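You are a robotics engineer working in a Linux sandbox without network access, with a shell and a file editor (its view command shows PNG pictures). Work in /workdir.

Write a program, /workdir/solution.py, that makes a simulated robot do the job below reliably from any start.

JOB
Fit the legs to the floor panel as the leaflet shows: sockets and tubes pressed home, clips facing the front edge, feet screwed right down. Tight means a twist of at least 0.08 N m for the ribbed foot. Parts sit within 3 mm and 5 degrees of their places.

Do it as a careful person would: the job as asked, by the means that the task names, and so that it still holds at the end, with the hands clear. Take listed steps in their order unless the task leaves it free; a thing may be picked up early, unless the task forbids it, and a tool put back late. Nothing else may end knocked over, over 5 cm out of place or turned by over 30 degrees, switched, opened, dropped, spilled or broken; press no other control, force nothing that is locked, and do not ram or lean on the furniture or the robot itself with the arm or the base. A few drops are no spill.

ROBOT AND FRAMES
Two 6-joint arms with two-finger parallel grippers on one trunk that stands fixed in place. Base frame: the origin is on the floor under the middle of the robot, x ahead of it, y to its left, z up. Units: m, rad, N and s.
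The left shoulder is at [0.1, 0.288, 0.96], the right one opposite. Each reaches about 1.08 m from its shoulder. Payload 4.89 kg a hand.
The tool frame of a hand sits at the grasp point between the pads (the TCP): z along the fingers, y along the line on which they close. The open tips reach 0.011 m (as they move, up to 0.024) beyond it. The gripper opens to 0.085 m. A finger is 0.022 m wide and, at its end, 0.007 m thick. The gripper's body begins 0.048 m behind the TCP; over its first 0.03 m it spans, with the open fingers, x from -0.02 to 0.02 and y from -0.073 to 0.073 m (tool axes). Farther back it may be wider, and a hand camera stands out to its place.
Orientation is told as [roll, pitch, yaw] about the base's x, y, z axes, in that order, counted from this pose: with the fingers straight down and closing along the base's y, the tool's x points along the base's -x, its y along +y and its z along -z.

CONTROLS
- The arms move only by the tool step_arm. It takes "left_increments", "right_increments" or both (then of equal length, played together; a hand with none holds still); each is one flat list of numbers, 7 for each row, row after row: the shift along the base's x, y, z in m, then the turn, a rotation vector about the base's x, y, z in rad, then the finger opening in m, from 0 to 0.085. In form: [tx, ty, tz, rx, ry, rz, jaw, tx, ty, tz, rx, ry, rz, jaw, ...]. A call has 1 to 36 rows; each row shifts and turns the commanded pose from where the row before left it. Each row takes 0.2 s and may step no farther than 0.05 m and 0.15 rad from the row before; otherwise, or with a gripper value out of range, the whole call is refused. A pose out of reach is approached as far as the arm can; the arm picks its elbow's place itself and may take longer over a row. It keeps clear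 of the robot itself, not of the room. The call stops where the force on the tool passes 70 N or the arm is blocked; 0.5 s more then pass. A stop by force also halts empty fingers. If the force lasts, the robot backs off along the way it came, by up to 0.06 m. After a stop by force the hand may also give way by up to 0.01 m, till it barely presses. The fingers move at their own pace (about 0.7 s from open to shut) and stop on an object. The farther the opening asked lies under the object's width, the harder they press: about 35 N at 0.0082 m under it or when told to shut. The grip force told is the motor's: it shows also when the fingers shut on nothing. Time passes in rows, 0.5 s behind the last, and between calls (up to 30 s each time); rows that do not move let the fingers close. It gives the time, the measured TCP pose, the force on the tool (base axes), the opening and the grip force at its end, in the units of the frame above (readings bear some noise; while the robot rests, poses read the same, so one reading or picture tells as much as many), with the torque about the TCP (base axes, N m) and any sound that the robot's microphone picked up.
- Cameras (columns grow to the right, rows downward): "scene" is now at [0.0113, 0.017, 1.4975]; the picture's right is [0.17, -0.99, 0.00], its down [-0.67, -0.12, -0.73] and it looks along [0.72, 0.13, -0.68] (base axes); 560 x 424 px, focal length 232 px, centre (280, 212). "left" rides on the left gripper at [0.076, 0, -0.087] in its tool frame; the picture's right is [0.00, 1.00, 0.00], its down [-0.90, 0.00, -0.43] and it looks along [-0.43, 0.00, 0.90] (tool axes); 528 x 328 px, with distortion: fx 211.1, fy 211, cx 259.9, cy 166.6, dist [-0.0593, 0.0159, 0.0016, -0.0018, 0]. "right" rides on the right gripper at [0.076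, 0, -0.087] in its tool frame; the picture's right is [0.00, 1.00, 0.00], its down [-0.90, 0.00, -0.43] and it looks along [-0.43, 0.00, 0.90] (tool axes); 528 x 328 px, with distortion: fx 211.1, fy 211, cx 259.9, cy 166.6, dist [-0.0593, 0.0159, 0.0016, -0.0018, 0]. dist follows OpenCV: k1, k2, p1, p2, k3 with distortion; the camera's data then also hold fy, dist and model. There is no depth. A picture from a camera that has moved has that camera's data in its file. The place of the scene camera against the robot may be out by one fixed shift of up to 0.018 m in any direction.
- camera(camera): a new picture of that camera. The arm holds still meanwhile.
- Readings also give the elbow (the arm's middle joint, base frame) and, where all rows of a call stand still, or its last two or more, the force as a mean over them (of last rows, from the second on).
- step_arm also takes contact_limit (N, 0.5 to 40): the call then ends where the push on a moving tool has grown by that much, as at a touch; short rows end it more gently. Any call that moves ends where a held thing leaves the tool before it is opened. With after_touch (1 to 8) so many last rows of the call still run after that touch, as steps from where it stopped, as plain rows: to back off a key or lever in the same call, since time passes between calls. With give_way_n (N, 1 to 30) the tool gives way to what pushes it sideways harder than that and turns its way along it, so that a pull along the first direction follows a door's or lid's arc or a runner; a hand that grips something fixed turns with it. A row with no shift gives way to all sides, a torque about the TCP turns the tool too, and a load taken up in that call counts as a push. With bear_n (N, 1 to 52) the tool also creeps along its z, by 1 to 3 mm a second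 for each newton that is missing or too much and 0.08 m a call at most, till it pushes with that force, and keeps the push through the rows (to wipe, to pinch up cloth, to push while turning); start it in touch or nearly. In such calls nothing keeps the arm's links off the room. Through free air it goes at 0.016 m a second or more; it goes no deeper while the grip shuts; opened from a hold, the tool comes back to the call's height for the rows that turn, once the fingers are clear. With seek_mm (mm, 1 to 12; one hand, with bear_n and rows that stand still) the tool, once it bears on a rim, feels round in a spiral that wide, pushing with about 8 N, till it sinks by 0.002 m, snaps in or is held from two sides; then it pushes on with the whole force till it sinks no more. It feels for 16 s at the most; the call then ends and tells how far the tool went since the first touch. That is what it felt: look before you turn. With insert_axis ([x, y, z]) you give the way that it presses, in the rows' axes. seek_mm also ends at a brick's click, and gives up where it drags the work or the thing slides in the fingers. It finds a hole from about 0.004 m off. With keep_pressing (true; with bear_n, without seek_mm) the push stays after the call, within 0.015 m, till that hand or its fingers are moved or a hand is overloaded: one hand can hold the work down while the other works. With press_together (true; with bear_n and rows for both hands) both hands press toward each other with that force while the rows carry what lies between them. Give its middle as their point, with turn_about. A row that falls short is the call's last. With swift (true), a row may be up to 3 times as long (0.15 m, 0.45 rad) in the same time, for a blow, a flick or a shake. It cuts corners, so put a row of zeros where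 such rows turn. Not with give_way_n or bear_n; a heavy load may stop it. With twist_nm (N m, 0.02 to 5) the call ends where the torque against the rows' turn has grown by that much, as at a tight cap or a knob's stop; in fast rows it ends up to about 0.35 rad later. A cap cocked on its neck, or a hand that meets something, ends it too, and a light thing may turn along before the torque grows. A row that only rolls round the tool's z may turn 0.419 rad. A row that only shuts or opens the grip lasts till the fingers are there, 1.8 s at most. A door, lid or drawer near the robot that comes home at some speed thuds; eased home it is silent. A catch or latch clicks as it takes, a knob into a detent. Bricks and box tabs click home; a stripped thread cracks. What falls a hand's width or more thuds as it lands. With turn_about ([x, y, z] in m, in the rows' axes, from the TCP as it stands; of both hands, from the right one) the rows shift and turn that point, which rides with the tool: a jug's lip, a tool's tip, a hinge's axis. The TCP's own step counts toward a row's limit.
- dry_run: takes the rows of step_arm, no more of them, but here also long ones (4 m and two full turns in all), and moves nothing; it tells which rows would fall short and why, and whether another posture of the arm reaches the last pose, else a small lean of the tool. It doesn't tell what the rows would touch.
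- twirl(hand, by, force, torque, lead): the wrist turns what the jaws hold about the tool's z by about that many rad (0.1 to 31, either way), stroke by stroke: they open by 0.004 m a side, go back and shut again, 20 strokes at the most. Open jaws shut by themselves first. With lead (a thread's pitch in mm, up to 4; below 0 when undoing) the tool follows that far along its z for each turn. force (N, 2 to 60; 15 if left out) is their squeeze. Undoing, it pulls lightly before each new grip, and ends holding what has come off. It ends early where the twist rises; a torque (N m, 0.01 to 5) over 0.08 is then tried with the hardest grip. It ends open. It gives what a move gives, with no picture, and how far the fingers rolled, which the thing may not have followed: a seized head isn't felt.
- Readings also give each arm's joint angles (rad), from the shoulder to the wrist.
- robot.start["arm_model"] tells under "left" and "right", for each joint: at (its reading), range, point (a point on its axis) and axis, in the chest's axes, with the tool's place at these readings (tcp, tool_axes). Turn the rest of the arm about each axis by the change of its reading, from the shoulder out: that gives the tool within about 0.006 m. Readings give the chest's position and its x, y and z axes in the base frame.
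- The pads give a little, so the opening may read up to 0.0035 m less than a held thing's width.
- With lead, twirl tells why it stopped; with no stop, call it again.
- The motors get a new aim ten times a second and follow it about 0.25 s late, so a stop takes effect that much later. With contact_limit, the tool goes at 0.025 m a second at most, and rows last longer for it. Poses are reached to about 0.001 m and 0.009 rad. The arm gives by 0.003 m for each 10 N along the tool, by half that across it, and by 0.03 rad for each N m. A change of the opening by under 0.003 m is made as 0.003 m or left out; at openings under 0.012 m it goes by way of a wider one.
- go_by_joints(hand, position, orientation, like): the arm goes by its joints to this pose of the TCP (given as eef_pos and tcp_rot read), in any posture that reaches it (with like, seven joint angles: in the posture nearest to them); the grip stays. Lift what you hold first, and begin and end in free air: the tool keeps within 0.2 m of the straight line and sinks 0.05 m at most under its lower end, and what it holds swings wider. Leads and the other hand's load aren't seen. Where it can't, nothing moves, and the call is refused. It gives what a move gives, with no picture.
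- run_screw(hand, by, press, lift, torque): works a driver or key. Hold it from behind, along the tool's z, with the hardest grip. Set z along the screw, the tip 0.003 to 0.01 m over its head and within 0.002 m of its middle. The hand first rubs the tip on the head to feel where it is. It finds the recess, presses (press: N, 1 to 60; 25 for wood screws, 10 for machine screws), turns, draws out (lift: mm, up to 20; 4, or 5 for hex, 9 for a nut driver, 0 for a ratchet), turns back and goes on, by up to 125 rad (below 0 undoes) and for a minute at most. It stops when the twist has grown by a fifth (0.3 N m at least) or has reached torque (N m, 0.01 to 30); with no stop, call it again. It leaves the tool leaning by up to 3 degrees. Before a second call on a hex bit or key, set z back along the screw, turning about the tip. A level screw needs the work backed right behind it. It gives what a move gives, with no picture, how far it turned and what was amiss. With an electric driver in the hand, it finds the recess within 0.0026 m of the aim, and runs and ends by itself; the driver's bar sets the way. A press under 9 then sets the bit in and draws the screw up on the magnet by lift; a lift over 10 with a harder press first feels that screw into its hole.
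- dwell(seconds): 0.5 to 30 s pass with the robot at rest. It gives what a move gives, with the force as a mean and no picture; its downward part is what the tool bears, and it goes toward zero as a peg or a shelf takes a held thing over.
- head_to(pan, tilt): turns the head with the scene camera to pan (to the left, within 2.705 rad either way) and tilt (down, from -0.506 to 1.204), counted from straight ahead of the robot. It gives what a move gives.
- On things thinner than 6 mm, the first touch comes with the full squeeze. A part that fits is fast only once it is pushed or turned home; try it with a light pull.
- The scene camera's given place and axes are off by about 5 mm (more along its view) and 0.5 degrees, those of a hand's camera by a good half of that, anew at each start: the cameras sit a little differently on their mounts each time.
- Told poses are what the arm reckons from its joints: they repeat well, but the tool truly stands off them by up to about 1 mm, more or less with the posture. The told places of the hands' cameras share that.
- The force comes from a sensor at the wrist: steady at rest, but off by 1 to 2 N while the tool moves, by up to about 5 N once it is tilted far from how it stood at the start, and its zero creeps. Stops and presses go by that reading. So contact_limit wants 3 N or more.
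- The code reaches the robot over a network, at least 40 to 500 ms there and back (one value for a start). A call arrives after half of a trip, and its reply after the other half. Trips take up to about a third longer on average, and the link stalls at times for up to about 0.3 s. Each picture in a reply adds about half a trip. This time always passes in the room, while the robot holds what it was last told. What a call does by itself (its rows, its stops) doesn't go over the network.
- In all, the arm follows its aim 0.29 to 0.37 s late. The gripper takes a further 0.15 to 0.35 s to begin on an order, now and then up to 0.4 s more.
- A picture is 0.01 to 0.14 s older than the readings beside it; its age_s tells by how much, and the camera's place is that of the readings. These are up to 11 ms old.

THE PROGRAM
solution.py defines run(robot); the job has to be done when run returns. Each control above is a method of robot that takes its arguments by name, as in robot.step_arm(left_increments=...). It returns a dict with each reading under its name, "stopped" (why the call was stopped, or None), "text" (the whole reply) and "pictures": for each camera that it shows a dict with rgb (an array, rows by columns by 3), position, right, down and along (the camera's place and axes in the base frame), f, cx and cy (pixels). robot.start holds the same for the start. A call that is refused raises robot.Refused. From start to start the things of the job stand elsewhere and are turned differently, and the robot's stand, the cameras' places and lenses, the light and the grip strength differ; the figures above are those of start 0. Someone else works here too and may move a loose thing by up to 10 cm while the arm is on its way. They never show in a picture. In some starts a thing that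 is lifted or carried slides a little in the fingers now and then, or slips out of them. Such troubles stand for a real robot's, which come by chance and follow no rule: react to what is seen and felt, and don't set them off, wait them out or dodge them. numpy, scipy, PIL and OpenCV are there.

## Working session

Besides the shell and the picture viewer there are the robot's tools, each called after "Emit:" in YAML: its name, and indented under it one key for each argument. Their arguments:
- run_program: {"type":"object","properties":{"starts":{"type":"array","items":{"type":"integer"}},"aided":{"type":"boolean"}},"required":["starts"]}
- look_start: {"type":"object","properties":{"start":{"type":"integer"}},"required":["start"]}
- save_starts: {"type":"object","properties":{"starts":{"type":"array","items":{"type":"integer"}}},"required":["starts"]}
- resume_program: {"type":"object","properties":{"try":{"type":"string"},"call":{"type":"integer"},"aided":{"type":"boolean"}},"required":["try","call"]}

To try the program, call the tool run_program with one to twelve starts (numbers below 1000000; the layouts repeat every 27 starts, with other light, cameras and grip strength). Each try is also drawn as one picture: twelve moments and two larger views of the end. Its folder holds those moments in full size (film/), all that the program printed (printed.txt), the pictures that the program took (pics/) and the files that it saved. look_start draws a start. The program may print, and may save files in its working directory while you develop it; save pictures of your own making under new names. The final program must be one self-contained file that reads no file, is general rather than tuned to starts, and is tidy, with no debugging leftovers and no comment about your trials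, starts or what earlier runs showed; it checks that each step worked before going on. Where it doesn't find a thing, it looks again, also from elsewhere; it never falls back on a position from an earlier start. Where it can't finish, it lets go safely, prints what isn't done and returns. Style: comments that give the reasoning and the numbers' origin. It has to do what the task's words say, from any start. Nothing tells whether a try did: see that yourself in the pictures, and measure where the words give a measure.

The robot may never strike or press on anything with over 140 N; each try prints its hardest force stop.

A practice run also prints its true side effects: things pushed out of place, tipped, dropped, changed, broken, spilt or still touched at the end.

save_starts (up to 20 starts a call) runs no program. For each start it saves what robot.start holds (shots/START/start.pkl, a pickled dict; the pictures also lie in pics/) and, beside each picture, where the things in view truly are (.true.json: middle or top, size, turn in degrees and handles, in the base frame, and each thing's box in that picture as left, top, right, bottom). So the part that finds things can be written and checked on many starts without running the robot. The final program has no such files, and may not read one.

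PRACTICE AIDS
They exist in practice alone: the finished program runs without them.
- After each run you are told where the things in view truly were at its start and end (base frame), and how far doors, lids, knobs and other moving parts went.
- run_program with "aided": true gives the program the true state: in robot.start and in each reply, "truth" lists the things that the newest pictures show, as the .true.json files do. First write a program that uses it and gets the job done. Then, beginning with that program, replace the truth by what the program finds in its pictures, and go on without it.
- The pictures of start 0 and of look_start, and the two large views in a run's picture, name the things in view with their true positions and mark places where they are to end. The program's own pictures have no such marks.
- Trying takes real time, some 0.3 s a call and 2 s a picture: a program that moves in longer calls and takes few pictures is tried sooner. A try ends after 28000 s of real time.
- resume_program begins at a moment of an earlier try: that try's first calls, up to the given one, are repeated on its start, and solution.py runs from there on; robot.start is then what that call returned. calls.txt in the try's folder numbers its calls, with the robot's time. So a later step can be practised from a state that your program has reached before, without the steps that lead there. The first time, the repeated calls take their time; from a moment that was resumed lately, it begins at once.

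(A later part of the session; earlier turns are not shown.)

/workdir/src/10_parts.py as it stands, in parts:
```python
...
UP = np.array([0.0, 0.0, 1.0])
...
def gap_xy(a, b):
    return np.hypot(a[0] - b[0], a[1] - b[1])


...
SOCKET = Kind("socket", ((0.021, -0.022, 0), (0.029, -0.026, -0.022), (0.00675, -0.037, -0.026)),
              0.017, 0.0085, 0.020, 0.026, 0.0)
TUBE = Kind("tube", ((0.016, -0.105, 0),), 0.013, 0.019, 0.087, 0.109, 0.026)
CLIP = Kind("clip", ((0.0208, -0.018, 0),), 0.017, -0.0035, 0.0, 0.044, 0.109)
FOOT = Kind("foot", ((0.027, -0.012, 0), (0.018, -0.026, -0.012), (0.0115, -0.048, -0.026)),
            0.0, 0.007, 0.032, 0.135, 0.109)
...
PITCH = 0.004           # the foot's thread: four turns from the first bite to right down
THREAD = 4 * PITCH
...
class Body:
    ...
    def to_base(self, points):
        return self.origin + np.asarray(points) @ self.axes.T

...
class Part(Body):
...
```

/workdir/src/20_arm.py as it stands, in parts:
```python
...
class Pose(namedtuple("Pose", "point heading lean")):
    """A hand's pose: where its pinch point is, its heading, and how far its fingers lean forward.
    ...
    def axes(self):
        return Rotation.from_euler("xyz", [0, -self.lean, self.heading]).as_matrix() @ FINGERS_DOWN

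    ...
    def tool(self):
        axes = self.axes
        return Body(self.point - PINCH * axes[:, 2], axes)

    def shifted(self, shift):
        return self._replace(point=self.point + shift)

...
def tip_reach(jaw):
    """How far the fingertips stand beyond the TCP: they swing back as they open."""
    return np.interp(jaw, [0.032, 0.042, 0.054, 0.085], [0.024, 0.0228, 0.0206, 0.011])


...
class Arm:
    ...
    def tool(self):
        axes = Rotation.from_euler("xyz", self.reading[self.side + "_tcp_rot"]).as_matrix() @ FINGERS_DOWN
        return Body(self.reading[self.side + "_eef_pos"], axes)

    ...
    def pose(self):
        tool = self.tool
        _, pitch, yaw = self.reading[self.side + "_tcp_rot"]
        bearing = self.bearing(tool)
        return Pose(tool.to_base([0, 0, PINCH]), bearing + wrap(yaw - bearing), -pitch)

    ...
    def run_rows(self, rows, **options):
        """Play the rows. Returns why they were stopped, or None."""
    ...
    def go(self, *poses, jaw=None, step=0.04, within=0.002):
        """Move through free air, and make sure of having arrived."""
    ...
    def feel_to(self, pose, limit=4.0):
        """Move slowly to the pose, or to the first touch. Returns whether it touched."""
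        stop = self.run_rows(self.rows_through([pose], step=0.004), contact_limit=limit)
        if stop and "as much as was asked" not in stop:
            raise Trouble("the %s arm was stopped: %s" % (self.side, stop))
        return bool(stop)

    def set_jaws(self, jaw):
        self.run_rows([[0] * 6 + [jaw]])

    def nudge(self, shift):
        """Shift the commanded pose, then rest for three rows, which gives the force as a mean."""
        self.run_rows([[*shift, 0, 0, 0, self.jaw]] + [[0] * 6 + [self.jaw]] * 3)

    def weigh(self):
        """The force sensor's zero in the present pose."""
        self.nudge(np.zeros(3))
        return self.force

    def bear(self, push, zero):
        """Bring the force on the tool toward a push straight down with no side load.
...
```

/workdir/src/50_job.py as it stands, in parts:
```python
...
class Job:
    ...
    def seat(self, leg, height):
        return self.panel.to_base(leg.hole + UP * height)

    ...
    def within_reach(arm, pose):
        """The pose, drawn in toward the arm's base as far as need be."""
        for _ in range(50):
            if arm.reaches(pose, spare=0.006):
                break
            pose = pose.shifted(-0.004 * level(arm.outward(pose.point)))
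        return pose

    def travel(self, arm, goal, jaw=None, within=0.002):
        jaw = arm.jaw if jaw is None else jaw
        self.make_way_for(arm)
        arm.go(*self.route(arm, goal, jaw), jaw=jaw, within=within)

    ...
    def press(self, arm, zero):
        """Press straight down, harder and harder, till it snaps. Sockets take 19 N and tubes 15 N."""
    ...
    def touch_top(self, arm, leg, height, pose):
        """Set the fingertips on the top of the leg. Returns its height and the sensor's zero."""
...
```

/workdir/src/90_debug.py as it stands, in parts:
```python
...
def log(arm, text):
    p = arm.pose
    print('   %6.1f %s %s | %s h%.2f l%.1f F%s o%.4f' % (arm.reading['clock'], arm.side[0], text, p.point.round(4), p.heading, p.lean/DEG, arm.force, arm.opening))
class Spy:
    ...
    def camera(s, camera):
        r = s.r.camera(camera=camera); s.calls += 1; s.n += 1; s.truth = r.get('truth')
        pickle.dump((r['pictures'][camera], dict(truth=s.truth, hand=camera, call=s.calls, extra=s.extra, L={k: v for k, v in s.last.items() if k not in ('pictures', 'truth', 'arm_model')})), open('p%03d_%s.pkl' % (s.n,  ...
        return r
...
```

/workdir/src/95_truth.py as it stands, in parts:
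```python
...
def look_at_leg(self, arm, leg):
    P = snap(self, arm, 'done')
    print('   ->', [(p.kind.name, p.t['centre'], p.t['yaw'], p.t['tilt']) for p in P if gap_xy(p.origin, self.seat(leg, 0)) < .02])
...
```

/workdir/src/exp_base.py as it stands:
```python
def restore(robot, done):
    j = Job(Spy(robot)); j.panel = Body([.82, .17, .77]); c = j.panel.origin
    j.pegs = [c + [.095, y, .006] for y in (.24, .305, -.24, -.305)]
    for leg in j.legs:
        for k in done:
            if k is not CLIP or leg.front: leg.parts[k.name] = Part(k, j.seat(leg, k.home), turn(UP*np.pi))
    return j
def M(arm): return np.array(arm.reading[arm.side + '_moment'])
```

```bash
cd /workdir; cut -c1-150 runs/020_start2/printed.txt | head -220
```

```text
small [0.7996 0.2994 0.9823] [-0.002, -0.002, 0.005]
small [0.7996 0.2994 0.9823] [-0.002, -0.002, 0.005]
small [0.8005 0.2996 0.9822] [-0.002, -0.002, 0.005]
small [0.8005 0.2996 0.9822] [-0.002, -0.002, 0.005]
small [0.8005 0.2996 0.9822] [-0.002, -0.002, 0.005]
zero [0.8005 0.2996 0.9822] [-0.003, -0.002, 0.005]
zero [0.8005 0.2996 0.9822] [-0.002, -0.002, 0.005]
zero [0.8005 0.2996 0.9822] [-0.003, -0.002, 0.005]
zero [0.8005 0.2996 0.9822] [-0.002, -0.002, 0.005]
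3mm [0.8008 0.3028 0.9823] [-0.002, -0.002, 0.005]
3mm [0.8007 0.2995 0.9822] [-0.003, -0.002, 0.005]
3mm [0.8006 0.3028 0.9825] [-0.002, -0.002, 0.005]
3mm [0.8004 0.2995 0.9821] [-0.003, -0.002, 0.005]
3mm [0.8009 0.3029 0.9823] [-0.002, -0.002, 0.005]
turn 1 0.05 [0.8009 0.3029 0.9823] [-0.002, -0.002, 0.056]
turn 1 0.05 [0.8009 0.3028 0.9823] [-0.003, -0.002, 0.009]
turn 1 0.05 [0.8009 0.3028 0.9823] [-0.003, -0.002, 0.053]
turn 1 0.05 [0.8009 0.3028 0.9823] [-0.003, -0.002, 0.007]
turn 1 0.05 [0.8009 0.3028 0.9823] [-0.004, -0.002, 0.052]
turn 1 0.14 [0.8009 0.3027 0.9823] [-0.003, -0.002, 0.194]
turn 1 0.14 [0.8009 0.3027 0.9823] [-0.003, -0.002, 0.059]
turn 1 0.14 [0.8009 0.3026 0.9822] [-0.003, -0.002, 0.196]
turn 1 0.14 [0.8009 0.3026 0.9823] [-0.003, -0.002, 0.056]
turn 1 0.14 [0.8009 0.3026 0.9822] [-0.004, -0.001, 0.195]
turn 7 0.14 [0.8009 0.3025 0.9823] [-0.002, 0.0, 1.176]
turn 7 0.14 [0.8007 0.3033 0.9823] [-0.003, -0.002, 0.197]
turn 7 0.14 [0.8008 0.3028 0.9822] [-0.003, -0.002, 1.175]
turn 7 0.14 [0.8008 0.3028 0.9823] [-0.003, -0.002, 0.194]
turn 7 0.14 [0.8008 0.3026 0.9823] [-0.003, -0.002, 1.175]
turn 3 0.4 [0.8008 0.3026 0.9823] [-0.002, -0.001, 2.376]
turn 3 0.4 [0.8009 0.3025 0.9823] [-0.003, -0.001, 1.173]
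turn 3 0.4 [0.8008 0.3026 0.9823] [-0.001, -0.002, 2.373]
turn 3 0.4 [0.8009 0.3024 0.9823] [-0.003, -0.003, 1.175]
turn 3 0.4 [0.8008 0.3025 0.9824] [-0.002, -0.004, 2.374]
    606.5 l hover | [0.8206 0.4329 0.8404] h0.19 l-0.1 F[-0.7  0.   0.3] o0.0742
    620.6 l held [-0.7  0.8  0.3] tilt 0 dyaw 0.0 | [0.889  0.3051 0.9798] h0.04 l-0.0 F[-1.2  0.3  0.2] o0.0528
      [call 61 642.1 heard 'pop']
    645.4 l down 0 dir [1, 0, 0] start pop | [0.8902 0.3047 0.9142] h0.00 l-0.1 F[-0.6  0.4  0.7] o0.0531
      back pop [0. 0. 0.] [0.6 0.3 0.6] [ 0.01  0.01 -0.01]
      [call 64 646.8 heard 'snap']
      open snap
    658.0 l down 0 dir [0, 1, 0] start snap | [0.8901 0.3046 0.9144] h0.00 l-0.1 F[-0.8  0.5  0.7] o0.0531
       1 [0. 0. 0.] [0.2 0.5 0.1] [-0.05  0.04 -0.01]
       2 [-0.1  0.5  0.1] [ 0.3 -1.6 -2.6] [-0.15 -0.05 -0.01]
       3 [-0.5  0.6  0.9] [ 0.3 -0.8 -0.4] [-0.03 -0.01  0.01]
      [call 75 664.5 heard 'pop']
       4 [0.4 1.8 0.9] [-0.1 -0.4 -0.4] [ 0.08 -0.02  0.01]
      back pop [-0.2  0.5  0.7] [-0.2  0.1 -0.2] [ 0.   -0.03  0.  ]
      [call 78 669.1 heard 'snap']
      open snap
    680.5 l down 0 dir [-1, 0, 0] start snap | [0.8898 0.3052 0.9141] h0.00 l-0.1 F[-0.8  0.   0.7] o0.0531
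       1 [ 0.  -0.1  0. ] [-0.2 -0.3  0.1] [ 0.04 -0.02  0.  ]
       2 [0. 0. 0.] [ 0.1 -0.2  0.1] [0.02 0.02 0.01]
       3 [ 0.  -0.1  0. ] [-0.1  0.   0.1] [ 0.   -0.01  0.  ]
       4 [-0.8 -0.4  0.2] [ 1.  -0.3  0.1] [ 0.02 -0.05  0.01]
       5 [-0.8 -0.4  0.2] [ 1.  -0.4  0.3] [ 0.02 -0.05  0.01]
       6 [-0.8 -0.4  0.2] [ 1.  -0.4 -0.1] [ 0.03 -0.04  0.01]
      [call 92 691.8 heard 'pop']
       7 [-2.   0.3  0.6] [ 0.  -0.1  1.1] [-0.01 -0.09  0.01]
      back pop [0.3 0.6 0.3] [-0.4  0.   0. ] [-0.03 -0.05  0.  ]
      [call 97 699.7 heard 'snap']
      open snap
    711.0 l down 8 dir [1, 0, 0] start snap | [0.8901 0.3047 0.9146] h0.00 l0.2 F[-1.6  0.8  7.6] o0.0531
       1 [0.1 0.  0. ] [-0.5 -0.2  6.9] [0.04 0.07 0.  ]
       2 [0.1 0.  0. ] [-0.2  0.1  7. ] [0.   0.08 0.  ]
       3 [ 0.8 -0.2  0.1] [-2.1 -0.2  7. ] [0.02 0.07 0.  ]
       4 [ 0.8 -0.2  0.1] [-1.9 -0.3  7. ] [0.01 0.09 0.  ]
       5 [ 0.8 -0.2  0.1] [-1.8  0.   7.1] [-0.02  0.07  0.  ]
       6 [ 1.  -0.2  0.1] [-4.2 -0.1  6.7] [-0.01  0.1   0.  ]
       7 [ 1.1 -0.2  0.1] [-3.9  0.   6.8] [-0.03  0.11  0.  ]
       8 [ 1.2 -0.2  0.1] [-4.7 -0.1  6.7] [-0.01  0.08  0.  ]
       9 [ 1.2 -0.2  0.1] [-4.6  0.1  6.8] [-0.05  0.07  0.  ]
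       10 [ 1.6 -0.  -0. ] [-7.1 -0.2  6.8] [-0.03  0.1  -0.01]
       11 [ 1.6 -0.  -0. ] [-7.1 -0.2  6.6] [-0.03  0.1   0.  ]
       12 [ 1.6 -0.  -0. ] [-6.9 -0.4  6.7] [0.   0.11 0.  ]
      back snap [ 0.8  0.2 -0.1] [ 0.8 -0.6  6.2] [-0.06 -0.07  0.01]
      open snap
    756.5 l down 8 dir [0, 1, 0] start snap | [0.8899 0.3049 0.9136] h0.00 l0.1 F[-1.5  0.5  9.3] o0.0531
       1 [0. 0. 0.] [-0.1  0.1  8.6] [ 0.01  0.21 -0.01]
       2 [0.1 0.  0. ] [-0.4 -0.1  8.7] [ 0.04  0.15 -0.01]
       3 [0.  0.4 0. ] [ 0.  -1.5  8.7] [0.03 0.16 0.  ]
       4 [0.1 0.4 0. ] [-0.3 -1.2  8.8] [ 0.    0.11 -0.01]
       5 [0.1 0.5 0. ] [ 0.  -1.5  8.5] [0.03 0.13 0.  ]
       6 [0.1 0.6 0. ] [ 0.1 -2.   8.7] [0.   0.14 0.  ]
       7 [0.1 0.6 0. ] [-0.1 -1.7  8.3] [-0.01  0.11 -0.01]
       8 [-0.1  0.7 -0.3] [ 0.7 -4.1  8.1] [-0.01  0.13  0.  ]
       9 [-0.1  0.8 -0.3] [ 0.5 -3.8  8.5] [-0.04  0.13 -0.01]
       10 [-0.1  0.8 -0.3] [ 0.2 -3.6  8.3] [-0.04  0.08 -0.01]
       11 [-0.1  0.8 -0.3] [ 0.4 -3.5  8.1] [-0.07  0.1   0.  ]
       12 [-0.1  0.8 -0.3] [ 0.4 -4.1  8.4] [-0.04  0.11 -0.01]
      back snap [-0.1  0.3 -0.3] [ 0.2 -0.1  8.1] [ 0.05  0.03 -0.01]
      open snap
    799.7 l down 8 dir [-1, 0, 0] start snap | [0.8898 0.3045 0.9142] h0.00 l-0.0 F[-1.3  0.8  7. ] o0.0528
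       1 [0.  0.4 0. ] [-0.1 -0.7  8.2] [-0.08  0.08  0.01]
       2 [0.  0.4 0. ] [-0.4 -0.6  9.2] [-0.1   0.17  0.  ]
       3 [-0.3  0.1  0. ] [1.3 0.5 8. ] [-0.06  0.01 -0.01]
       4 [-0.3  0.1  0. ] [1.1 0.4 8.5] [-0.05  0.06  0.  ]
       5 [-0.4  0.1  0. ] [1.  0.5 7.9] [-0.04  0.01  0.01]
       6 [-0.5  0.4  0. ] [ 1.7 -0.6  8.1] [-0.08  0.01  0.01]
       7 [-0.4  0.4  0. ] [ 1.6 -0.5  8. ] [-0.08  0.02  0.  ]
       8 [-0.6  0.5  0. ] [ 4.5 -0.6  7.5] [-0.05  0.03  0.02]
       9 [-0.7  0.6  0. ] [ 4.1 -0.5  7.6] [-0.05  0.    0.01]
       10 [-0.7  0.6  0. ] [ 4.1 -0.5  7.9] [-0.04  0.02  0.01]
       11 [-0.7  0.6  0. ] [ 4.  -0.1  7.7] [-0.09  0.03  0.01]
       12 [-0.8  0.6  0. ] [ 3.8 -0.4  7.8] [-0.03  0.01  0.  ]
      back snap [-0.2  0.4  0. ] [-0.2  0.5  8.6] [-0.02  0.11  0.  ]
      open snap
    844.1 l down 16 dir [1, 0, 0] start snap | [0.8899 0.3047 0.9142] h0.00 l0.2 F[-0.8  1.  16.2] o0.0528
       1 [ 0.3 -0.  -0. ] [-1.   0.5 15.5] [-0.02  0.14  0.  ]
       2 [ 0.3 -0.  -0. ] [-1.1  0.5 15.5] [-0.03  0.12  0.  ]
       3 [ 0.5 -0.  -0. ] [-1.6  0.4 15.8] [-0.01  0.15  0.  ]
       4 [ 0.6 -0.  -0. ] [-1.7  0.4 16.2] [-0.01  0.2  -0.01]
       5 [ 1.   0.3 -0. ] [-2.1  0.4 15.6] [-0.02  0.2   0.  ]
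       6 [ 1.   0.3 -0. ] [-2.1  0.5 15.2] [-0.04  0.16  0.  ]
       7 [ 1.5  0.4 -0. ] [-4.3  0.2 15.1] [-0.04  0.16 -0.01]
       8 [ 1.8  0.3 -0. ] [-4.2  0.3 15.2] [-0.05  0.15 -0.01]
       9 [ 1.8  0.3 -0. ] [-4.1  0.2 15.2] [-0.03  0.14  0.  ]
       10 [ 2.   0.3 -0. ] [-6.   0.3 15. ] [-0.04  0.1  -0.01]
       11 [ 2.   0.3 -0. ] [-5.7  0.4 15.2] [-0.05  0.12  0.  ]
       12 [ 2.   0.3 -0. ] [-5.8  0.2 15.2] [-0.02  0.1   0.  ]
      back snap [1.4 0.2 0. ] [ 0.2  0.4 15. ] [-0.02 -0.08  0.01]
      open snap
    889.5 l down 16 dir [0, 1, 0] start snap | [0.8902 0.3047 0.9144] h0.00 l0.1 F[-1.8 -0.6 15.8] o0.0528
       1 [0.1 0.1 0. ] [-0.6 -1.2 14.9] [-0.02  0.08  0.01]
       2 [0.1 0.1 0. ] [-0.5 -1.  14.8] [-0.04  0.08  0.  ]
       3 [0.1 0.1 0.1] [-0.6 -1.5 14.9] [-0.08  0.1   0.01]
       4 [ 0.1 -0.1  0.1] [-0.9 -2.1 15.5] [-0.15  0.15  0.01]
       5 [0.2 0.  0.1] [-0.9 -2.  15.7] [-0.15  0.14  0.01]
       6 [0.1 0.3 0.1] [-0.2 -3.  15.6] [-0.22  0.16  0.02]
       7 [0.1 0.4 0.1] [-0.3 -2.8 15.5] [-0.21  0.14  0.02]
       8 [0.2 0.6 0.1] [-0.2 -3.7 15.5] [-0.19  0.14  0.02]
       9 [0.2 0.9 0. ] [-0.1 -3.2 15.4] [-0.22  0.15  0.02]
       10 [0.2 1.1 0. ] [-0.5 -3.6 15.6] [-0.21  0.08  0.02]
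       11 [0.2 1.2 0. ] [-0.3 -3.5 15.5] [-0.19  0.12  0.02]
       12 [0.1 1.4 0. ] [-0.1 -5.8 15.5] [-0.22  0.09  0.02]
      back snap [0.2 0.6 0. ] [-0.5  0.  15.3] [-0.06  0.04  0.01]
      open snap
    935.1 l down 16 dir [-1, 0, 0] start snap | [0.8901 0.3047 0.9139] h0.00 l0.1 F[-2.3  0.6 15.9] o0.0528
       1 [0. 0. 0.] [-1.5  0.2 15.4] [0.02 0.16 0.01]
       2 [-0.4  0.3  0. ] [ 0.1 -1.  15.2] [0.  0.1 0. ]
       3 [-0.4  0.4  0. ] [ 0.1 -0.9 15.1] [-0.01  0.1   0.  ]
       4 [-0.4  0.4  0. ] [ 0.2 -0.6 14.9] [-0.05  0.11  0.  ]
       5 [-0.4  0.4  0. ] [ 0.1 -0.9 15. ] [-0.01  0.1  -0.01]
       6 [-0.5  0.2  0. ] [ 2.4  0.3 14.8] [ 0.02  0.08 -0.01]
       7 [-0.8 -0.   0.2] [ 1.9  0.6 14.7] [-0.01  0.05 -0.01]
       8 [-1.   0.2  0.2] [ 3.5 -0.7 14.5] [-0.03  0.07  0.  ]
       9 [-1.1  0.3  0.2] [ 3.1 -0.7 14.5] [-0.01  0.04  0.01]
       10 [-1.2  0.3  0.2] [ 2.9 -0.8 14.4] [0.01 0.05 0.  ]
       11 [-1.2  0.3  0.1] [ 2.8 -0.7 14.7] [0.01 0.06 0.  ]
       12 [-1.6  0.4  0.2] [ 7.1 -0.5 14.1] [-0.03  0.01  0.02]
      back snap [-0.5  0.1  0. ] [-2.2  0.4 15.2] [ 0.    0.09 -0.01]
      open snap
```

```bash
cd /workdir && cat > src/exp2.py <<'E'
def run(robot):
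    j = restore(robot, (SOCKET, TUBE, CLIP)); arm = j.arms[0]
    j.loose = [Part(FOOT, [.82, .17 + y, .802]) for y in (.262, .357, -.357)]
    leg = j.legs[0]
    def state(): return arm.sounds[-1] if arm.sounds else 'snap'
    def strokes(leg, lean, first, last, plan):
        turned = 0
        for down, seg, opt in plan:
            left = max(0, THREAD - PITCH*turned/2/np.pi)
            arm.go(Pose(j.seat(leg, FOOT.home + left - FOOT.pinch), first, lean), jaw=.066, within=.0008)
            zero = arm.weigh(); m0 = M(arm); arm.set_jaws(0); arm.bear(down, zero); arm.weigh()
            p0 = arm.pose; log(arm, 'down %d seg %.1f %s start %s' % (down, seg, opt, state()))
            n = int(round((first - last)/seg)); prev = p0.tool
            for i in range(n):
                rows = []; m = int(seg/.1)
                for k in range(m):
                    a = (i + (k + 1)/m)*(first - last)/n
                    t = Pose(p0.point - UP*PITCH*a/2/np.pi, p0.heading - a, p0.lean).tool
                    rows.append([*(t.origin - prev.origin), *Rotation.from_matrix(t.axes @ prev.axes.T).as_rotvec(), 0]); prev = t
                arm.run_rows(rows, **opt)
                print('      ', '%.1f' % (turned + a), ((arm.pose.point - p0.point + UP*PITCH*a/2/np.pi)*1000).round(1), (arm.force - zero).round(1), (M(arm) - m0).round(2), state())
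            turned += first - last
            arm.set_jaws(.066); print('      open', state())
            if state() != 'snap':
                h, zero = j.touch_top(arm, leg, FOOT.home + left, Pose(p0.point, (first + last)/2, lean)); print('      top', h - FOOT.home, j.press(arm, zero))
                arm.go(arm.pose.shifted(UP*.01)); arm.set_jaws(.066)
                if not arm.sounds: arm.sounds = ['pop']
        j.look_at_leg(arm, leg)
    strokes(leg, .26, .72, -1.58, [(6, .45, {}), (10, .45, {}), (14, .45, {}), (10, 2.3, {}), (14, 2.3, {}), (14, 2.3, dict(twist_nm=.12)), (10, 2.3, dict(twist_nm=.12)), (17, 2.3, {}), (14, 2.3, {}), (14, 2.3, {}), (14, .3, {}), (14, .3, {})])
E
cat src/10_parts.py src/20_arm.py src/50_job.py src/90_debug.py src/95_truth.py src/exp_base.py src/exp2.py > solution.py && python3 -c "import solution"
```

```text
(no output)
```

Emit:
resume_program:
  try: "runs/019_start2"
  call: 307
  aided: true

```text
start 2: the program ran to its end; ended at 1021 s after 279 calls; force stops 0; side effects: none; picture: runs/021_start2/film.png
truly, at the start (base frame, m): plinth clip middle [0.896, 0.57, 0.766], turned -46.0 degrees; plinth clip middle [0.914, -0.194, 0.766], turned 84.0 degrees; leg socket middle [0.727, 0.432, 0.771], turned -90.0 degrees; leg tube middle [0.915, 0.41, 0.804], turned -90.0 degrees; ribbed foot middle [0.82, 0.432, 0.778], turned -90.0 degrees; leg socket middle [0.727, 0.527, 0.771], turned -90.0 degrees; leg tube middle [0.915, 0.475, 0.804], turned -90.0 degrees; ribbed foot middle [0.82, 0.527, 0.778], turned -90.0 degrees; leg socket middle [0.727, -0.092, 0.771], turned -90.0 degrees; leg tube middle [0.915, -0.07, 0.804], turned -90.0 degrees; ribbed foot middle [0.82, -0.092, 0.778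], turned -90.0 degrees; leg socket middle [0.727, -0.187, 0.771], turned -90.0 degrees; leg tube middle [0.915, -0.135, 0.804], turned -90.0 degrees; ribbed foot middle [0.82, -0.187, 0.778], turned -90.0 degrees; unit floor panel middle [0.82, 0.17, 0.761], turned -90.0 degrees; leg kit board middle [0.815, 0.17, 0.758], turned -90.0 degrees
truly, at the end (base frame, m): plinth clip middle [0.745, 0.035, 0.81], turned -89.0 degrees; leg socket middle [0.891, 0.305, 0.778], turned -100.0 degrees; leg socket middle [0.891, 0.035, 0.778], turned -77.0 degrees; leg tube middle [0.891, 0.035, 0.827], turned 92.0 degrees; ribbed foot middle [0.891, 0.035, 0.881], turned 139.0 degrees; leg socket middle [0.751, 0.034, 0.778], turned -76.0 degrees; leg tube middle [0.751, 0.034, 0.827], turned -75.0 degrees; ribbed foot middle [0.821, -0.187, 0.778], turned -90.0 degrees; unit floor panel middle [0.821, 0.17, 0.761], turned -90.0 degrees; leg kit board middle [0.815, 0.17, 0.758], turned -90.0 degrees; leg leaflet middle [1.11, 0.201, 0.873], turned -96.0 degrees
False
    813.9 l down 17 seg 2.3 {} start pop | [0.89   0.035  0.9044] h0.72 l15.0 F[-1.8 -0.4 13.5] o0.0531
       18.4 [ 1.5  1.  -0.1] [-0.9 -0.2 10.8] [-0.12  0.05  0.08] pop
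      open pop
      top 0.004765536849479668 False
    857.2 l down 14 seg 2.3 {} start pop | [0.8901 0.0345 0.9027] h0.72 l14.8 F[-0.2  0.1  8. ] o0.0538
       20.7 [ 0.4  1.  -0. ] [ 0.1 -0.2  9.5] [0.02 0.19 0.07] pop
      open pop
      top 0.0034701755509124466 False
    897.0 l down 14 seg 2.3 {} start pop | [0.8904 0.0352 0.9013] h0.72 l14.9 F[-1.3 -0.7  9.7] o0.0541
       23.0 [ 1.1  0.4 -0.1] [0.2 0.1 7.8] [-0.15  0.03  0.06] pop
      open pop
      [call 215 926.6 STOP stopped in row 4 (left hand): the held thing left the tool; the commanded pose is now the measured one]
      top 0.002079693778676228 False
    939.1 l down 14 seg 0.3 {} start pop | [0.8902 0.0354 0.9001] h0.72 l15.0 F[-1.4  0.2 10. ] o0.0541
       23.3 [-0.1  0.2  0.1] [-0.3 -0.5 10.2] [0.14 0.14 0.03] pop
       23.6 [ 0.2 -0.3 -0. ] [ 0.2 -0.5  9.8] [ 0.25 -0.01  0.05] pop
       23.9 [0.5 0.6 0.1] [ 0.2 -0.6 10.1] [0.25 0.01 0.06] pop
       24.2 [1.2 0.4 0. ] [-0.4 -1.   8.3] [0.21 0.   0.08] pop
       24.4 [1.4 0.2 0.2] [-0.2 -0.5  8.7] [ 0.19 -0.01  0.06] pop
       24.7 [1.4 0.3 0.2] [-0.3  0.   9.7] [0.14 0.05 0.07] pop
       25.0 [ 1.6  0.4 -0.1] [ 0.5 -0.4  8.6] [ 0.06 -0.04  0.11] pop
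       25.3 [1.3 0.7 0.2] [-0.1  0.2  9.5] [0.08 0.07 0.14] pop
      open pop
      top 0.00047459694792950646 False
    985.8 l down 14 seg 0.3 {} start pop | [0.89   0.0354 0.8989] h0.72 l15.1 F[-1.5  0.  12.1] o0.0538
       25.6 [ 0.4  0.5 -0.1] [-0.9 -0.3  9.5] [0.14 0.04 0.09] pop
       25.9 [ 0.7  0.2 -0. ] [-1.1  0.4 10.2] [0.21 0.14 0.12] pop
       26.2 [0.9 0.1 0.2] [-0.5 -0.1  9.8] [ 0.05 -0.13  0.09] pop
       26.5 [1.3 0.3 0.6] [-0.8  0.   8.4] [ 0.1  -0.13  0.12] pop
       26.7 [1.  0.5 0.5] [-0.1  0.4  9. ] [ 0.16 -0.07  0.1 ] pop
       27.0 [0.7 0.4 0.6] [-0.3 -0.4  9. ] [ 0.11 -0.02  0.12] pop
       27.3 [1.7 0.4 0.8] [ 0.4  0.5 10.6] [ 0.05 -0.03  0.06] pop
       27.6 [1.2 0.7 0.9] [ 0.6 -0.6 10.6] [0.05 0.02 0.11] pop
      open pop
      top 0.0004699321512816601 False
   CHANGED done 279 0.2548 {'name': 'ribbed foot', 'centre': [0.891, 0.035, 0.881], 'yaw': 139.0, 'tilt': 0, 'foot_top_z': [0.857, 0.905]}
   PANEL [0.821, 0.17, 0.761] -90.0
   -> [('socket', [0.891, 0.035, 0.778], -77.0, 0), ('tube', [0.891, 0.035, 0.827], 92.0, 0), ('foot', [0.891, 0.035, 0.881], 139.0, 0)]
```

```bash
cd /workdir; cut -c1-150 runs/021_start2/printed.txt | head -60
```

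```text
    557.0 l down 6 seg 0.5 {} start snap | [0.89   0.0352 0.9142] h0.72 l14.5 F[-0.9  0.2  4.3] o0.0528
       0.5 [ 0.1 -0.1  0.2] [ 0.7 -0.8  4. ] [0.08 0.13 0.05] snap
      [call 9 560.2 heard 'pop']
       0.9 [ 0.1 -0.4  0.1] [ 0.3 -0.6  4.1] [0.06 0.08 0.04] pop
       1.4 [-0.3 -0.3  0.3] [ 0.3 -0.4  3. ] [0.05 0.05 0.07] pop
       1.8 [-0.2 -0.6  0.5] [-0.1 -1.3  3.3] [-0.1   0.05  0.05] pop
       2.3 [-0.1 -0.2  0.4] [-0.4 -1.2  3.1] [-0.1   0.07  0.06] pop
      [call 13 566.9 heard 'snap']
      open snap
      [call 17 576.4 heard 'pop']
    579.6 l down 10 seg 0.5 {} start pop | [0.8899 0.0353 0.9126] h0.72 l15.0 F[-1.7 -0.1  6.6] o0.0538
       2.8 [ 0.2 -0.1 -0.2] [ 0.3 -0.7  7.7] [0.14 0.08 0.06] pop
       3.2 [ 0.4 -0.3 -0.2] [-0.2 -0.3  6.5] [0.2  0.15 0.08] pop
       3.7 [ 0.5 -0.4 -0.1] [ 0.6 -0.8  6.4] [ 0.18 -0.02  0.07] pop
       4.1 [ 0.6 -0.6  0.1] [-0.2 -1.2  6.5] [-0.04  0.08  0.08] pop
       4.6 [ 0.6 -0.  -0. ] [-0.9 -0.6  6.3] [-0.1   0.09  0.08] pop
      [call 25 589.5 heard 'snap']
      open snap
    602.3 l down 14 seg 0.5 {} start snap | [0.8906 0.035  0.9115] h0.72 l14.8 F[-3.7  1.  10. ] o0.0538
      [call 32 603.9 heard 'pop']
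       5.1 [ 0.1  0.3 -0.1] [-1.  -0.1  9.5] [0.06 0.11 0.06] pop
       5.5 [0.2 0.1 0. ] [-1.3  0.   9.1] [0.14 0.17 0.08] pop
       6.0 [ 0.3 -0.1  0.3] [-1.1 -1.3  8. ] [-0.13  0.09  0.07] pop
       6.4 [ 0.4  0.1 -0. ] [-1.9 -1.1 10.8] [-0.09  0.27  0.08] pop
       6.9 [-0.   0.5 -0.1] [-1.2 -1.1 10.2] [-0.05  0.22  0.07] pop
      open pop
      top 0.012110660684431451 False
    646.9 l down 10 seg 2.3 {} start pop | [0.8896 0.0351 0.9099] h0.72 l15.0 F[-1.4 -0.1  8.4] o0.0541
       9.2 [0.6 0.4 0.2] [ 1.1 -0.5  6.9] [-0.04  0.03  0.06] pop
      open pop
      top 0.010483274219370453 False
    689.9 l down 14 seg 2.3 {} start pop | [0.8904 0.0346 0.9082] h0.72 l14.9 F[-3.5  0.5 11.1] o0.0538
       11.5 [ 0.6  0.6 -0. ] [-0.9  0.8  9.1] [-0.09  0.17  0.07] pop
      open pop
      top 0.00927449260598523 False
    730.2 l down 14 seg 2.3 {'twist_nm': 0.12} start pop | [0.8905 0.0352 0.9074] h0.72 l14.9 F[-2.   0.  10.4] o0.0538
       13.8 [ 0.4  0.8 -0.1] [-0.5 -0.8  9.3] [-0.12  0.22  0.07] pop
      open pop
      top 0.007692542745402209 False
    772.3 l down 10 seg 2.3 {'twist_nm': 0.12} start pop | [0.8901 0.0346 0.9057] h0.72 l14.8 F[-0.9  0.4  6.4] o0.0531
       16.1 [ 0.8  0.9 -0. ] [0.1 0.1 6.2] [-0.01  0.21  0.04] pop
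      open pop
      top 0.0064698857893507045 False
    813.9 l down 17 seg 2.3 {} start pop | [0.89   0.035  0.9044] h0.72 l15.0 F[-1.8 -0.4 13.5] o0.0531
       18.4 [ 1.5  1.  -0.1] [-0.9 -0.2 10.8] [-0.12  0.05  0.08] pop
      open pop
      top 0.004765536849479668 False
    857.2 l down 14 seg 2.3 {} start pop | [0.8901 0.0345 0.9027] h0.72 l14.8 F[-0.2  0.1  8. ] o0.0538
       20.7 [ 0.4  1.  -0. ] [ 0.1 -0.2  9.5] [0.02 0.19 0.07] pop
      open pop
      top 0.0034701755509124466 False
    897.0 l down 14 seg 2.3 {} start pop | [0.8904 0.0352 0.9013] h0.72 l14.9 F[-1.3 -0.7  9.7] o0.0541
       23.0 [ 1.1  0.4 -0.1] [0.2 0.1 7.8] [-0.15  0.03  0.06] pop
      open pop
      [call 215 926.6 STOP stopped in row 4 (left hand): the held thing left the tool; the commanded pose is now the measured one]
      top 0.002079693778676228 False
    939.1 l down 14 seg 0.3 {} start pop | [0.8902 0.0354 0.9001] h0.72 l15.0 F[-1.4  0.2 10. ] o0.0541
       23.3 [-0.1  0.2  0.1] [-0.3 -0.5 10.2] [0.14 0.14 0.03] pop
       23.6 [ 0.2 -0.3 -0. ] [ 0.2 -0.5  9.8] [ 0.25 -0.01  0.05] pop
       23.9 [0.5 0.6 0.1] [ 0.2 -0.6 10.1] [0.25 0.01 0.06] pop
```

```bash
cd /workdir && cat > src/exp3.py <<'E'
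def run(robot):
    j = restore(robot, (SOCKET, TUBE, CLIP)); arm = j.arms[0]
    j.loose = [Part(FOOT, [.82, .17 + y, .802]) for y in (.262, .357, -.357)]
    def state(): return arm.sounds[-1] if arm.sounds else 'snap'
    # fingertips on the foot
    leg = j.legs[0]; leg.parts['foot'] = Part(FOOT, j.seat(leg, FOOT.home + THREAD))
    lean = .2; jaw = .036; edge = np.array([0.011, 0, tip_reach(jaw)])
    def at(z, h):
        p = Pose(np.zeros(3), h, lean); return p.shifted(j.seat(leg, z) - p.tool.to_base(edge))
    z = FOOT.home + THREAD
    arm.go(arm.pose.shifted(UP*.03))
    for push in (10, 20, 20):
        arm.go(at(z + .006, .4), jaw=jaw); zero = arm.weigh(); m0 = M(arm)
        arm.feel_to(at(z - .006, .4)); z = arm.tool.to_base(edge)[2] - .77; arm.bear(push, zero); arm.bear(push, zero)
        print('top', round(z - FOOT.home, 4), arm.force - zero, arm.opening)
        for s in range(3):
            rows = []
            for k in range(6):
                a, b = at(0, .4 - .1*(6*s + k)).tool, at(-.1*PITCH/2/np.pi, .4 - .1*(6*s + k + 1)).tool
                rows.append([*(b.origin - a.origin), 0, 0, -.1, jaw])
            arm.run_rows(rows); print('     ', (arm.force - zero).round(1), (M(arm) - m0).round(2), arm.opening, state())
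        arm.nudge(UP*.018); j.robot.camera(camera='left'); print([(t['name'], t['centre'], t['yaw']) for t in j.robot.truth if gap_xy(t['centre'], j.seat(leg, 0)) < .01])
    arm.go(j.within_reach(arm, arm.pose.shifted(UP*.03)))
    def trial(leg, down, row, n, name):
        arm.go(Pose(j.seat(leg, TUBE.home - TUBE.pinch), 0, 0), jaw=.044, within=.0008)
        zero = arm.weigh(); m0 = M(arm); arm.set_jaws(0); arm.bear(down, zero); arm.weigh(); p0 = arm.pose.point; r0 = np.array(arm.reading['left_tcp_rot'])
        print(name, 'down', down, state(), (arm.force - zero).round(1)); k = 0
        while k < n and state() == 'snap':
            arm.run_rows([list(row) + [0]]); k += 1
            print('      ', k, ((arm.pose.point - p0)*1000).round(1), (arm.reading['left_tcp_rot'] - r0).round(3), (arm.force - zero).round(1), (M(arm) - m0).round(2))
        if k: arm.run_rows([list(-np.array(row)) + [0]]*k)
        arm.set_jaws(.044); print('    open', state())
    leg = j.legs[1]; arm.sounds.clear(); j.travel(arm, Pose(j.seat(leg, .14), 0, 0), .044)
    trial(leg, 8, [.0007, 0, 0, 0, 0, 0], 5, 'side')
    trial(leg, 8, [0, 0, 0, .005, 0, 0], 7, 'roll')
    trial(leg, 8, [0, 0, 0, 0, .005, 0], 7, 'pitch')
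    trial(leg, 8, [0, 0, 0, 0, 0, -.03], 5, 'twist')
    trial(leg, 0, [.0007, 0, 0, 0, 0, 0], 5, 'side')
    leg = j.legs[3]; arm.sounds.clear(); j.travel(arm, Pose(j.seat(leg, .14), 0, 0), .044)
    for i in range(5):
        trial(leg, 0, [0, 0, .0007, 0, 0, 0], 9, 'pull')
        if state() != 'snap':
            h, zero = j.touch_top(arm, leg, TUBE.home, Pose(arm.pose.point, 0, 0)); ok = j.press(arm, zero); print('      top', h - TUBE.home, ok)
            arm.go(arm.pose.shifted(UP*.01)); arm.set_jaws(.044)
            if not ok: arm.sounds = ['pop']; break
    if state() != 'snap':
        for lift in (.006, .035):
            p = Pose(j.seat(leg, TUBE.home - TUBE.pinch), 0, 0); arm.go(p, jaw=.044); arm.set_jaws(0); arm.go(p.shifted(UP*lift)); arm.feel_to(p.shifted(-UP*.003)); arm.set_jaws(.044)
            h, zero = j.touch_top(arm, leg, TUBE.home, p); ok = j.press(arm, zero); print('  lift', lift, 'top', h - TUBE.home, ok)
            arm.go(arm.pose.shifted(UP*.01)); arm.set_jaws(.044)
            if ok: break
E
cat src/10_parts.py src/20_arm.py src/50_job.py src/90_debug.py src/95_truth.py src/exp_base.py src/exp3.py > solution.py && python3 -c "import solution"
```

```text
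(no output)
```

Emit:
resume_program:
  try: "runs/019_start2"
  call: 307
  aided: true

```text
start 2: the program ran to its end; ended at 885 s after 232 calls; force stops 0; side effects: none; picture: runs/022_start2/film.png
truly, at the start (base frame, m): plinth clip middle [0.896, 0.57, 0.766], turned -46.0 degrees; plinth clip middle [0.914, -0.194, 0.766], turned 84.0 degrees; leg socket middle [0.727, 0.432, 0.771], turned -90.0 degrees; leg tube middle [0.915, 0.41, 0.804], turned -90.0 degrees; ribbed foot middle [0.82, 0.432, 0.778], turned -90.0 degrees; leg socket middle [0.727, 0.527, 0.771], turned -90.0 degrees; leg tube middle [0.915, 0.475, 0.804], turned -90.0 degrees; ribbed foot middle [0.82, 0.527, 0.778], turned -90.0 degrees; leg socket middle [0.727, -0.092, 0.771], turned -90.0 degrees; leg tube middle [0.915, -0.07, 0.804], turned -90.0 degrees; ribbed foot middle [0.82, -0.092, 0.778], turned -90.0 degrees; leg socket middle [0.727, -0.187, 0.771], turned -90.0 degrees; leg tube middle [0.915, -0.135, 0.804], turned -90.0 degrees; ribbed foot middle [0.82, -0.187, 0.778], turned -90.0 degrees; unit floor panel middle [0.82, 0.17, 0.761], turned -90.0 degrees; leg kit board middle [0.815, 0.17, 0.758], turned -90.0 degrees
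truly, at the end (base frame, m): plinth clip middle [0.744, 0.305, 0.81], turned -86.0 degrees; plinth clip middle [0.744, 0.035, 0.81], turned -90.0 degrees; leg socket middle [0.891, 0.305, 0.778], turned -100.0 degrees; leg tube middle [0.89, 0.305, 0.827], turned -129.0 degrees; ribbed foot middle [0.82, 0.432, 0.778], turned -90.0 degrees; leg socket middle [0.751, 0.305, 0.778], turned -108.0 degrees; leg tube middle [0.751, 0.305, 0.827], turned -105.0 degrees; ribbed foot middle [0.82, 0.527, 0.778], turned -90.0 degrees; leg socket middle [0.89, 0.035, 0.778], turned -77.0 degrees; leg tube middle [0.89, 0.035, 0.827], turned -124.0 degrees; ribbed foot middle [0.89, 0.035, 0.894], turned -33.0 degrees; leg socket middle [0.75, 0.035, 0.778], turned -76.0 degrees; leg tube middle [0.75, 0.035, 0.827], turned -75.0 degrees; ribbed foot middle [0.82, -0.187, 0.778], turned -90.0 degrees; unit floor panel middle [0.821, 0.17, 0.761], turned -90.0 degrees; leg kit board middle [0.815, 0.17, 0.758], turned -90.0 degrees
eard 'pop']
       5 [ 0.6 -0.7  4.2] [0.002 0.    0.002] [-0.1 -0.3 -0.9] [ 0.03 -0.02  0.01]
    open pop
      [call 147 766.0 heard 'snap']
      top 0.0015000479999839195 True
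pull down 0 snap [0.1 0.5 0.1]
       1 [0. 0. 0.] [0. 0. 0.] [0.  0.7 0.1] [0.03 0.01 0.03]
       2 [0. 0. 0.] [0. 0. 0.] [ 0.5  0.3 -3.1] [0.01 0.   0.04]
       3 [0.  0.1 0. ] [0. 0. 0.] [ 0.4 -0.2 -5.8] [0.04 0.   0.04]
       4 [0.1 0.1 0.1] [0. 0. 0.] [-0.1 -0.3 -6.2] [ 0.01 -0.01  0.05]
       5 [0.  0.  0.5] [0. 0. 0.] [ 0.3 -0.7 -7.5] [0.03 0.02 0.04]
       6 [ 0.  -0.1  1. ] [0. 0. 0.] [ 0.1 -0.8 -8. ] [0.05 0.06 0.04]
       7 [ 0.2 -0.4  1.6] [0.002 0.    0.   ] [-0.3 -0.8 -8.1] [0.04 0.   0.04]
      [call 163 786.7 heard 'pop']
       8 [0.1 0.  5.8] [ 0.    -0.002 -0.002] [-0.2 -0.7 -1. ] [ 0.09 -0.04 -0.01]
    open pop
      [call 175 804.5 heard 'snap']
      top 0.001599999999999921 True
pull down 0 snap [ 0.   0.4 -0.1]
       1 [0. 0. 0.] [0. 0. 0.] [-0.1  0.5 -0.2] [0.   0.   0.03]
       2 [0. 0. 0.] [0. 0. 0.] [ 0.1  0.2 -2.9] [ 0.   -0.03  0.03]
       3 [0. 0. 0.] [0. 0. 0.] [ 0.3  0.  -6.1] [-0.01  0.01  0.02]
       4 [0.1 0.1 0. ] [0.    0.002 0.   ] [ 0.  -0.1 -6.4] [-0.02  0.01  0.03]
       5 [0.1 0.  0.5] [0.    0.002 0.   ] [-0.4 -0.2 -7.6] [-0.04 -0.01  0.02]
       6 [ 0.2 -0.2  1.2] [0.    0.002 0.   ] [-0.4 -0.5 -8.1] [ 0.   -0.01  0.03]
       7 [ 0.2 -0.2  2. ] [0.002 0.002 0.   ] [-0.1 -1.1 -8.2] [0.05 0.08 0.03]
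       8 [ 0.2 -0.3  2.4] [0.002 0.002 0.   ] [-0.3 -0.8 -8.2] [0.08 0.01 0.04]
      [call 192 825.4 heard 'pop']
       9 [ 0.7 -0.4  6.9] [ 0.     0.    -0.002] [ 0.9  0.4 -1.2] [-0.06  0.13  0.  ]
    open pop
      [call 201 840.4 heard 'snap']
      top 0.001399999999999943 True
pull down 0 snap [0.2 0.6 0.4]
       1 [0. 0. 0.] [0. 0. 0.] [0.4 0.  0. ] [0.03 0.03 0.04]
       2 [0.  0.1 0. ] [0. 0. 0.] [ 0.3 -0.2 -2.7] [0.03 0.03 0.03]
       3 [ 0.  -0.2  0.5] [0. 0. 0.] [-0.1 -0.3 -4.6] [0.   0.   0.04]
       4 [ 0.  -0.3  1. ] [0. 0. 0.] [-0.1 -0.8 -5. ] [0.05 0.02 0.05]
       5 [-0.  -0.4  1.6] [0.002 0.    0.   ] [-0.2 -0.8 -5.2] [0.08 0.04 0.05]
       6 [ 0.4 -0.5  2.3] [ 0.002  0.002 -0.002] [ 0.1 -1.2 -8.3] [ 0.1  -0.01  0.19]
       7 [ 0.5 -0.6  2.7] [ 0.003  0.003 -0.002] [ 0.4 -0.9 -8.2] [0.08 0.08 0.22]
      [call 217 863.0 heard 'pop']
       8 [0.2 0.3 5.7] [ 0.002  0.002 -0.009] [ 0.2 -0.3 -0.4] [ 0.04  0.02 -0.01]
    open pop
      [call 229 880.8 heard 'snap']
      top 0.0016000959998719727 True
```

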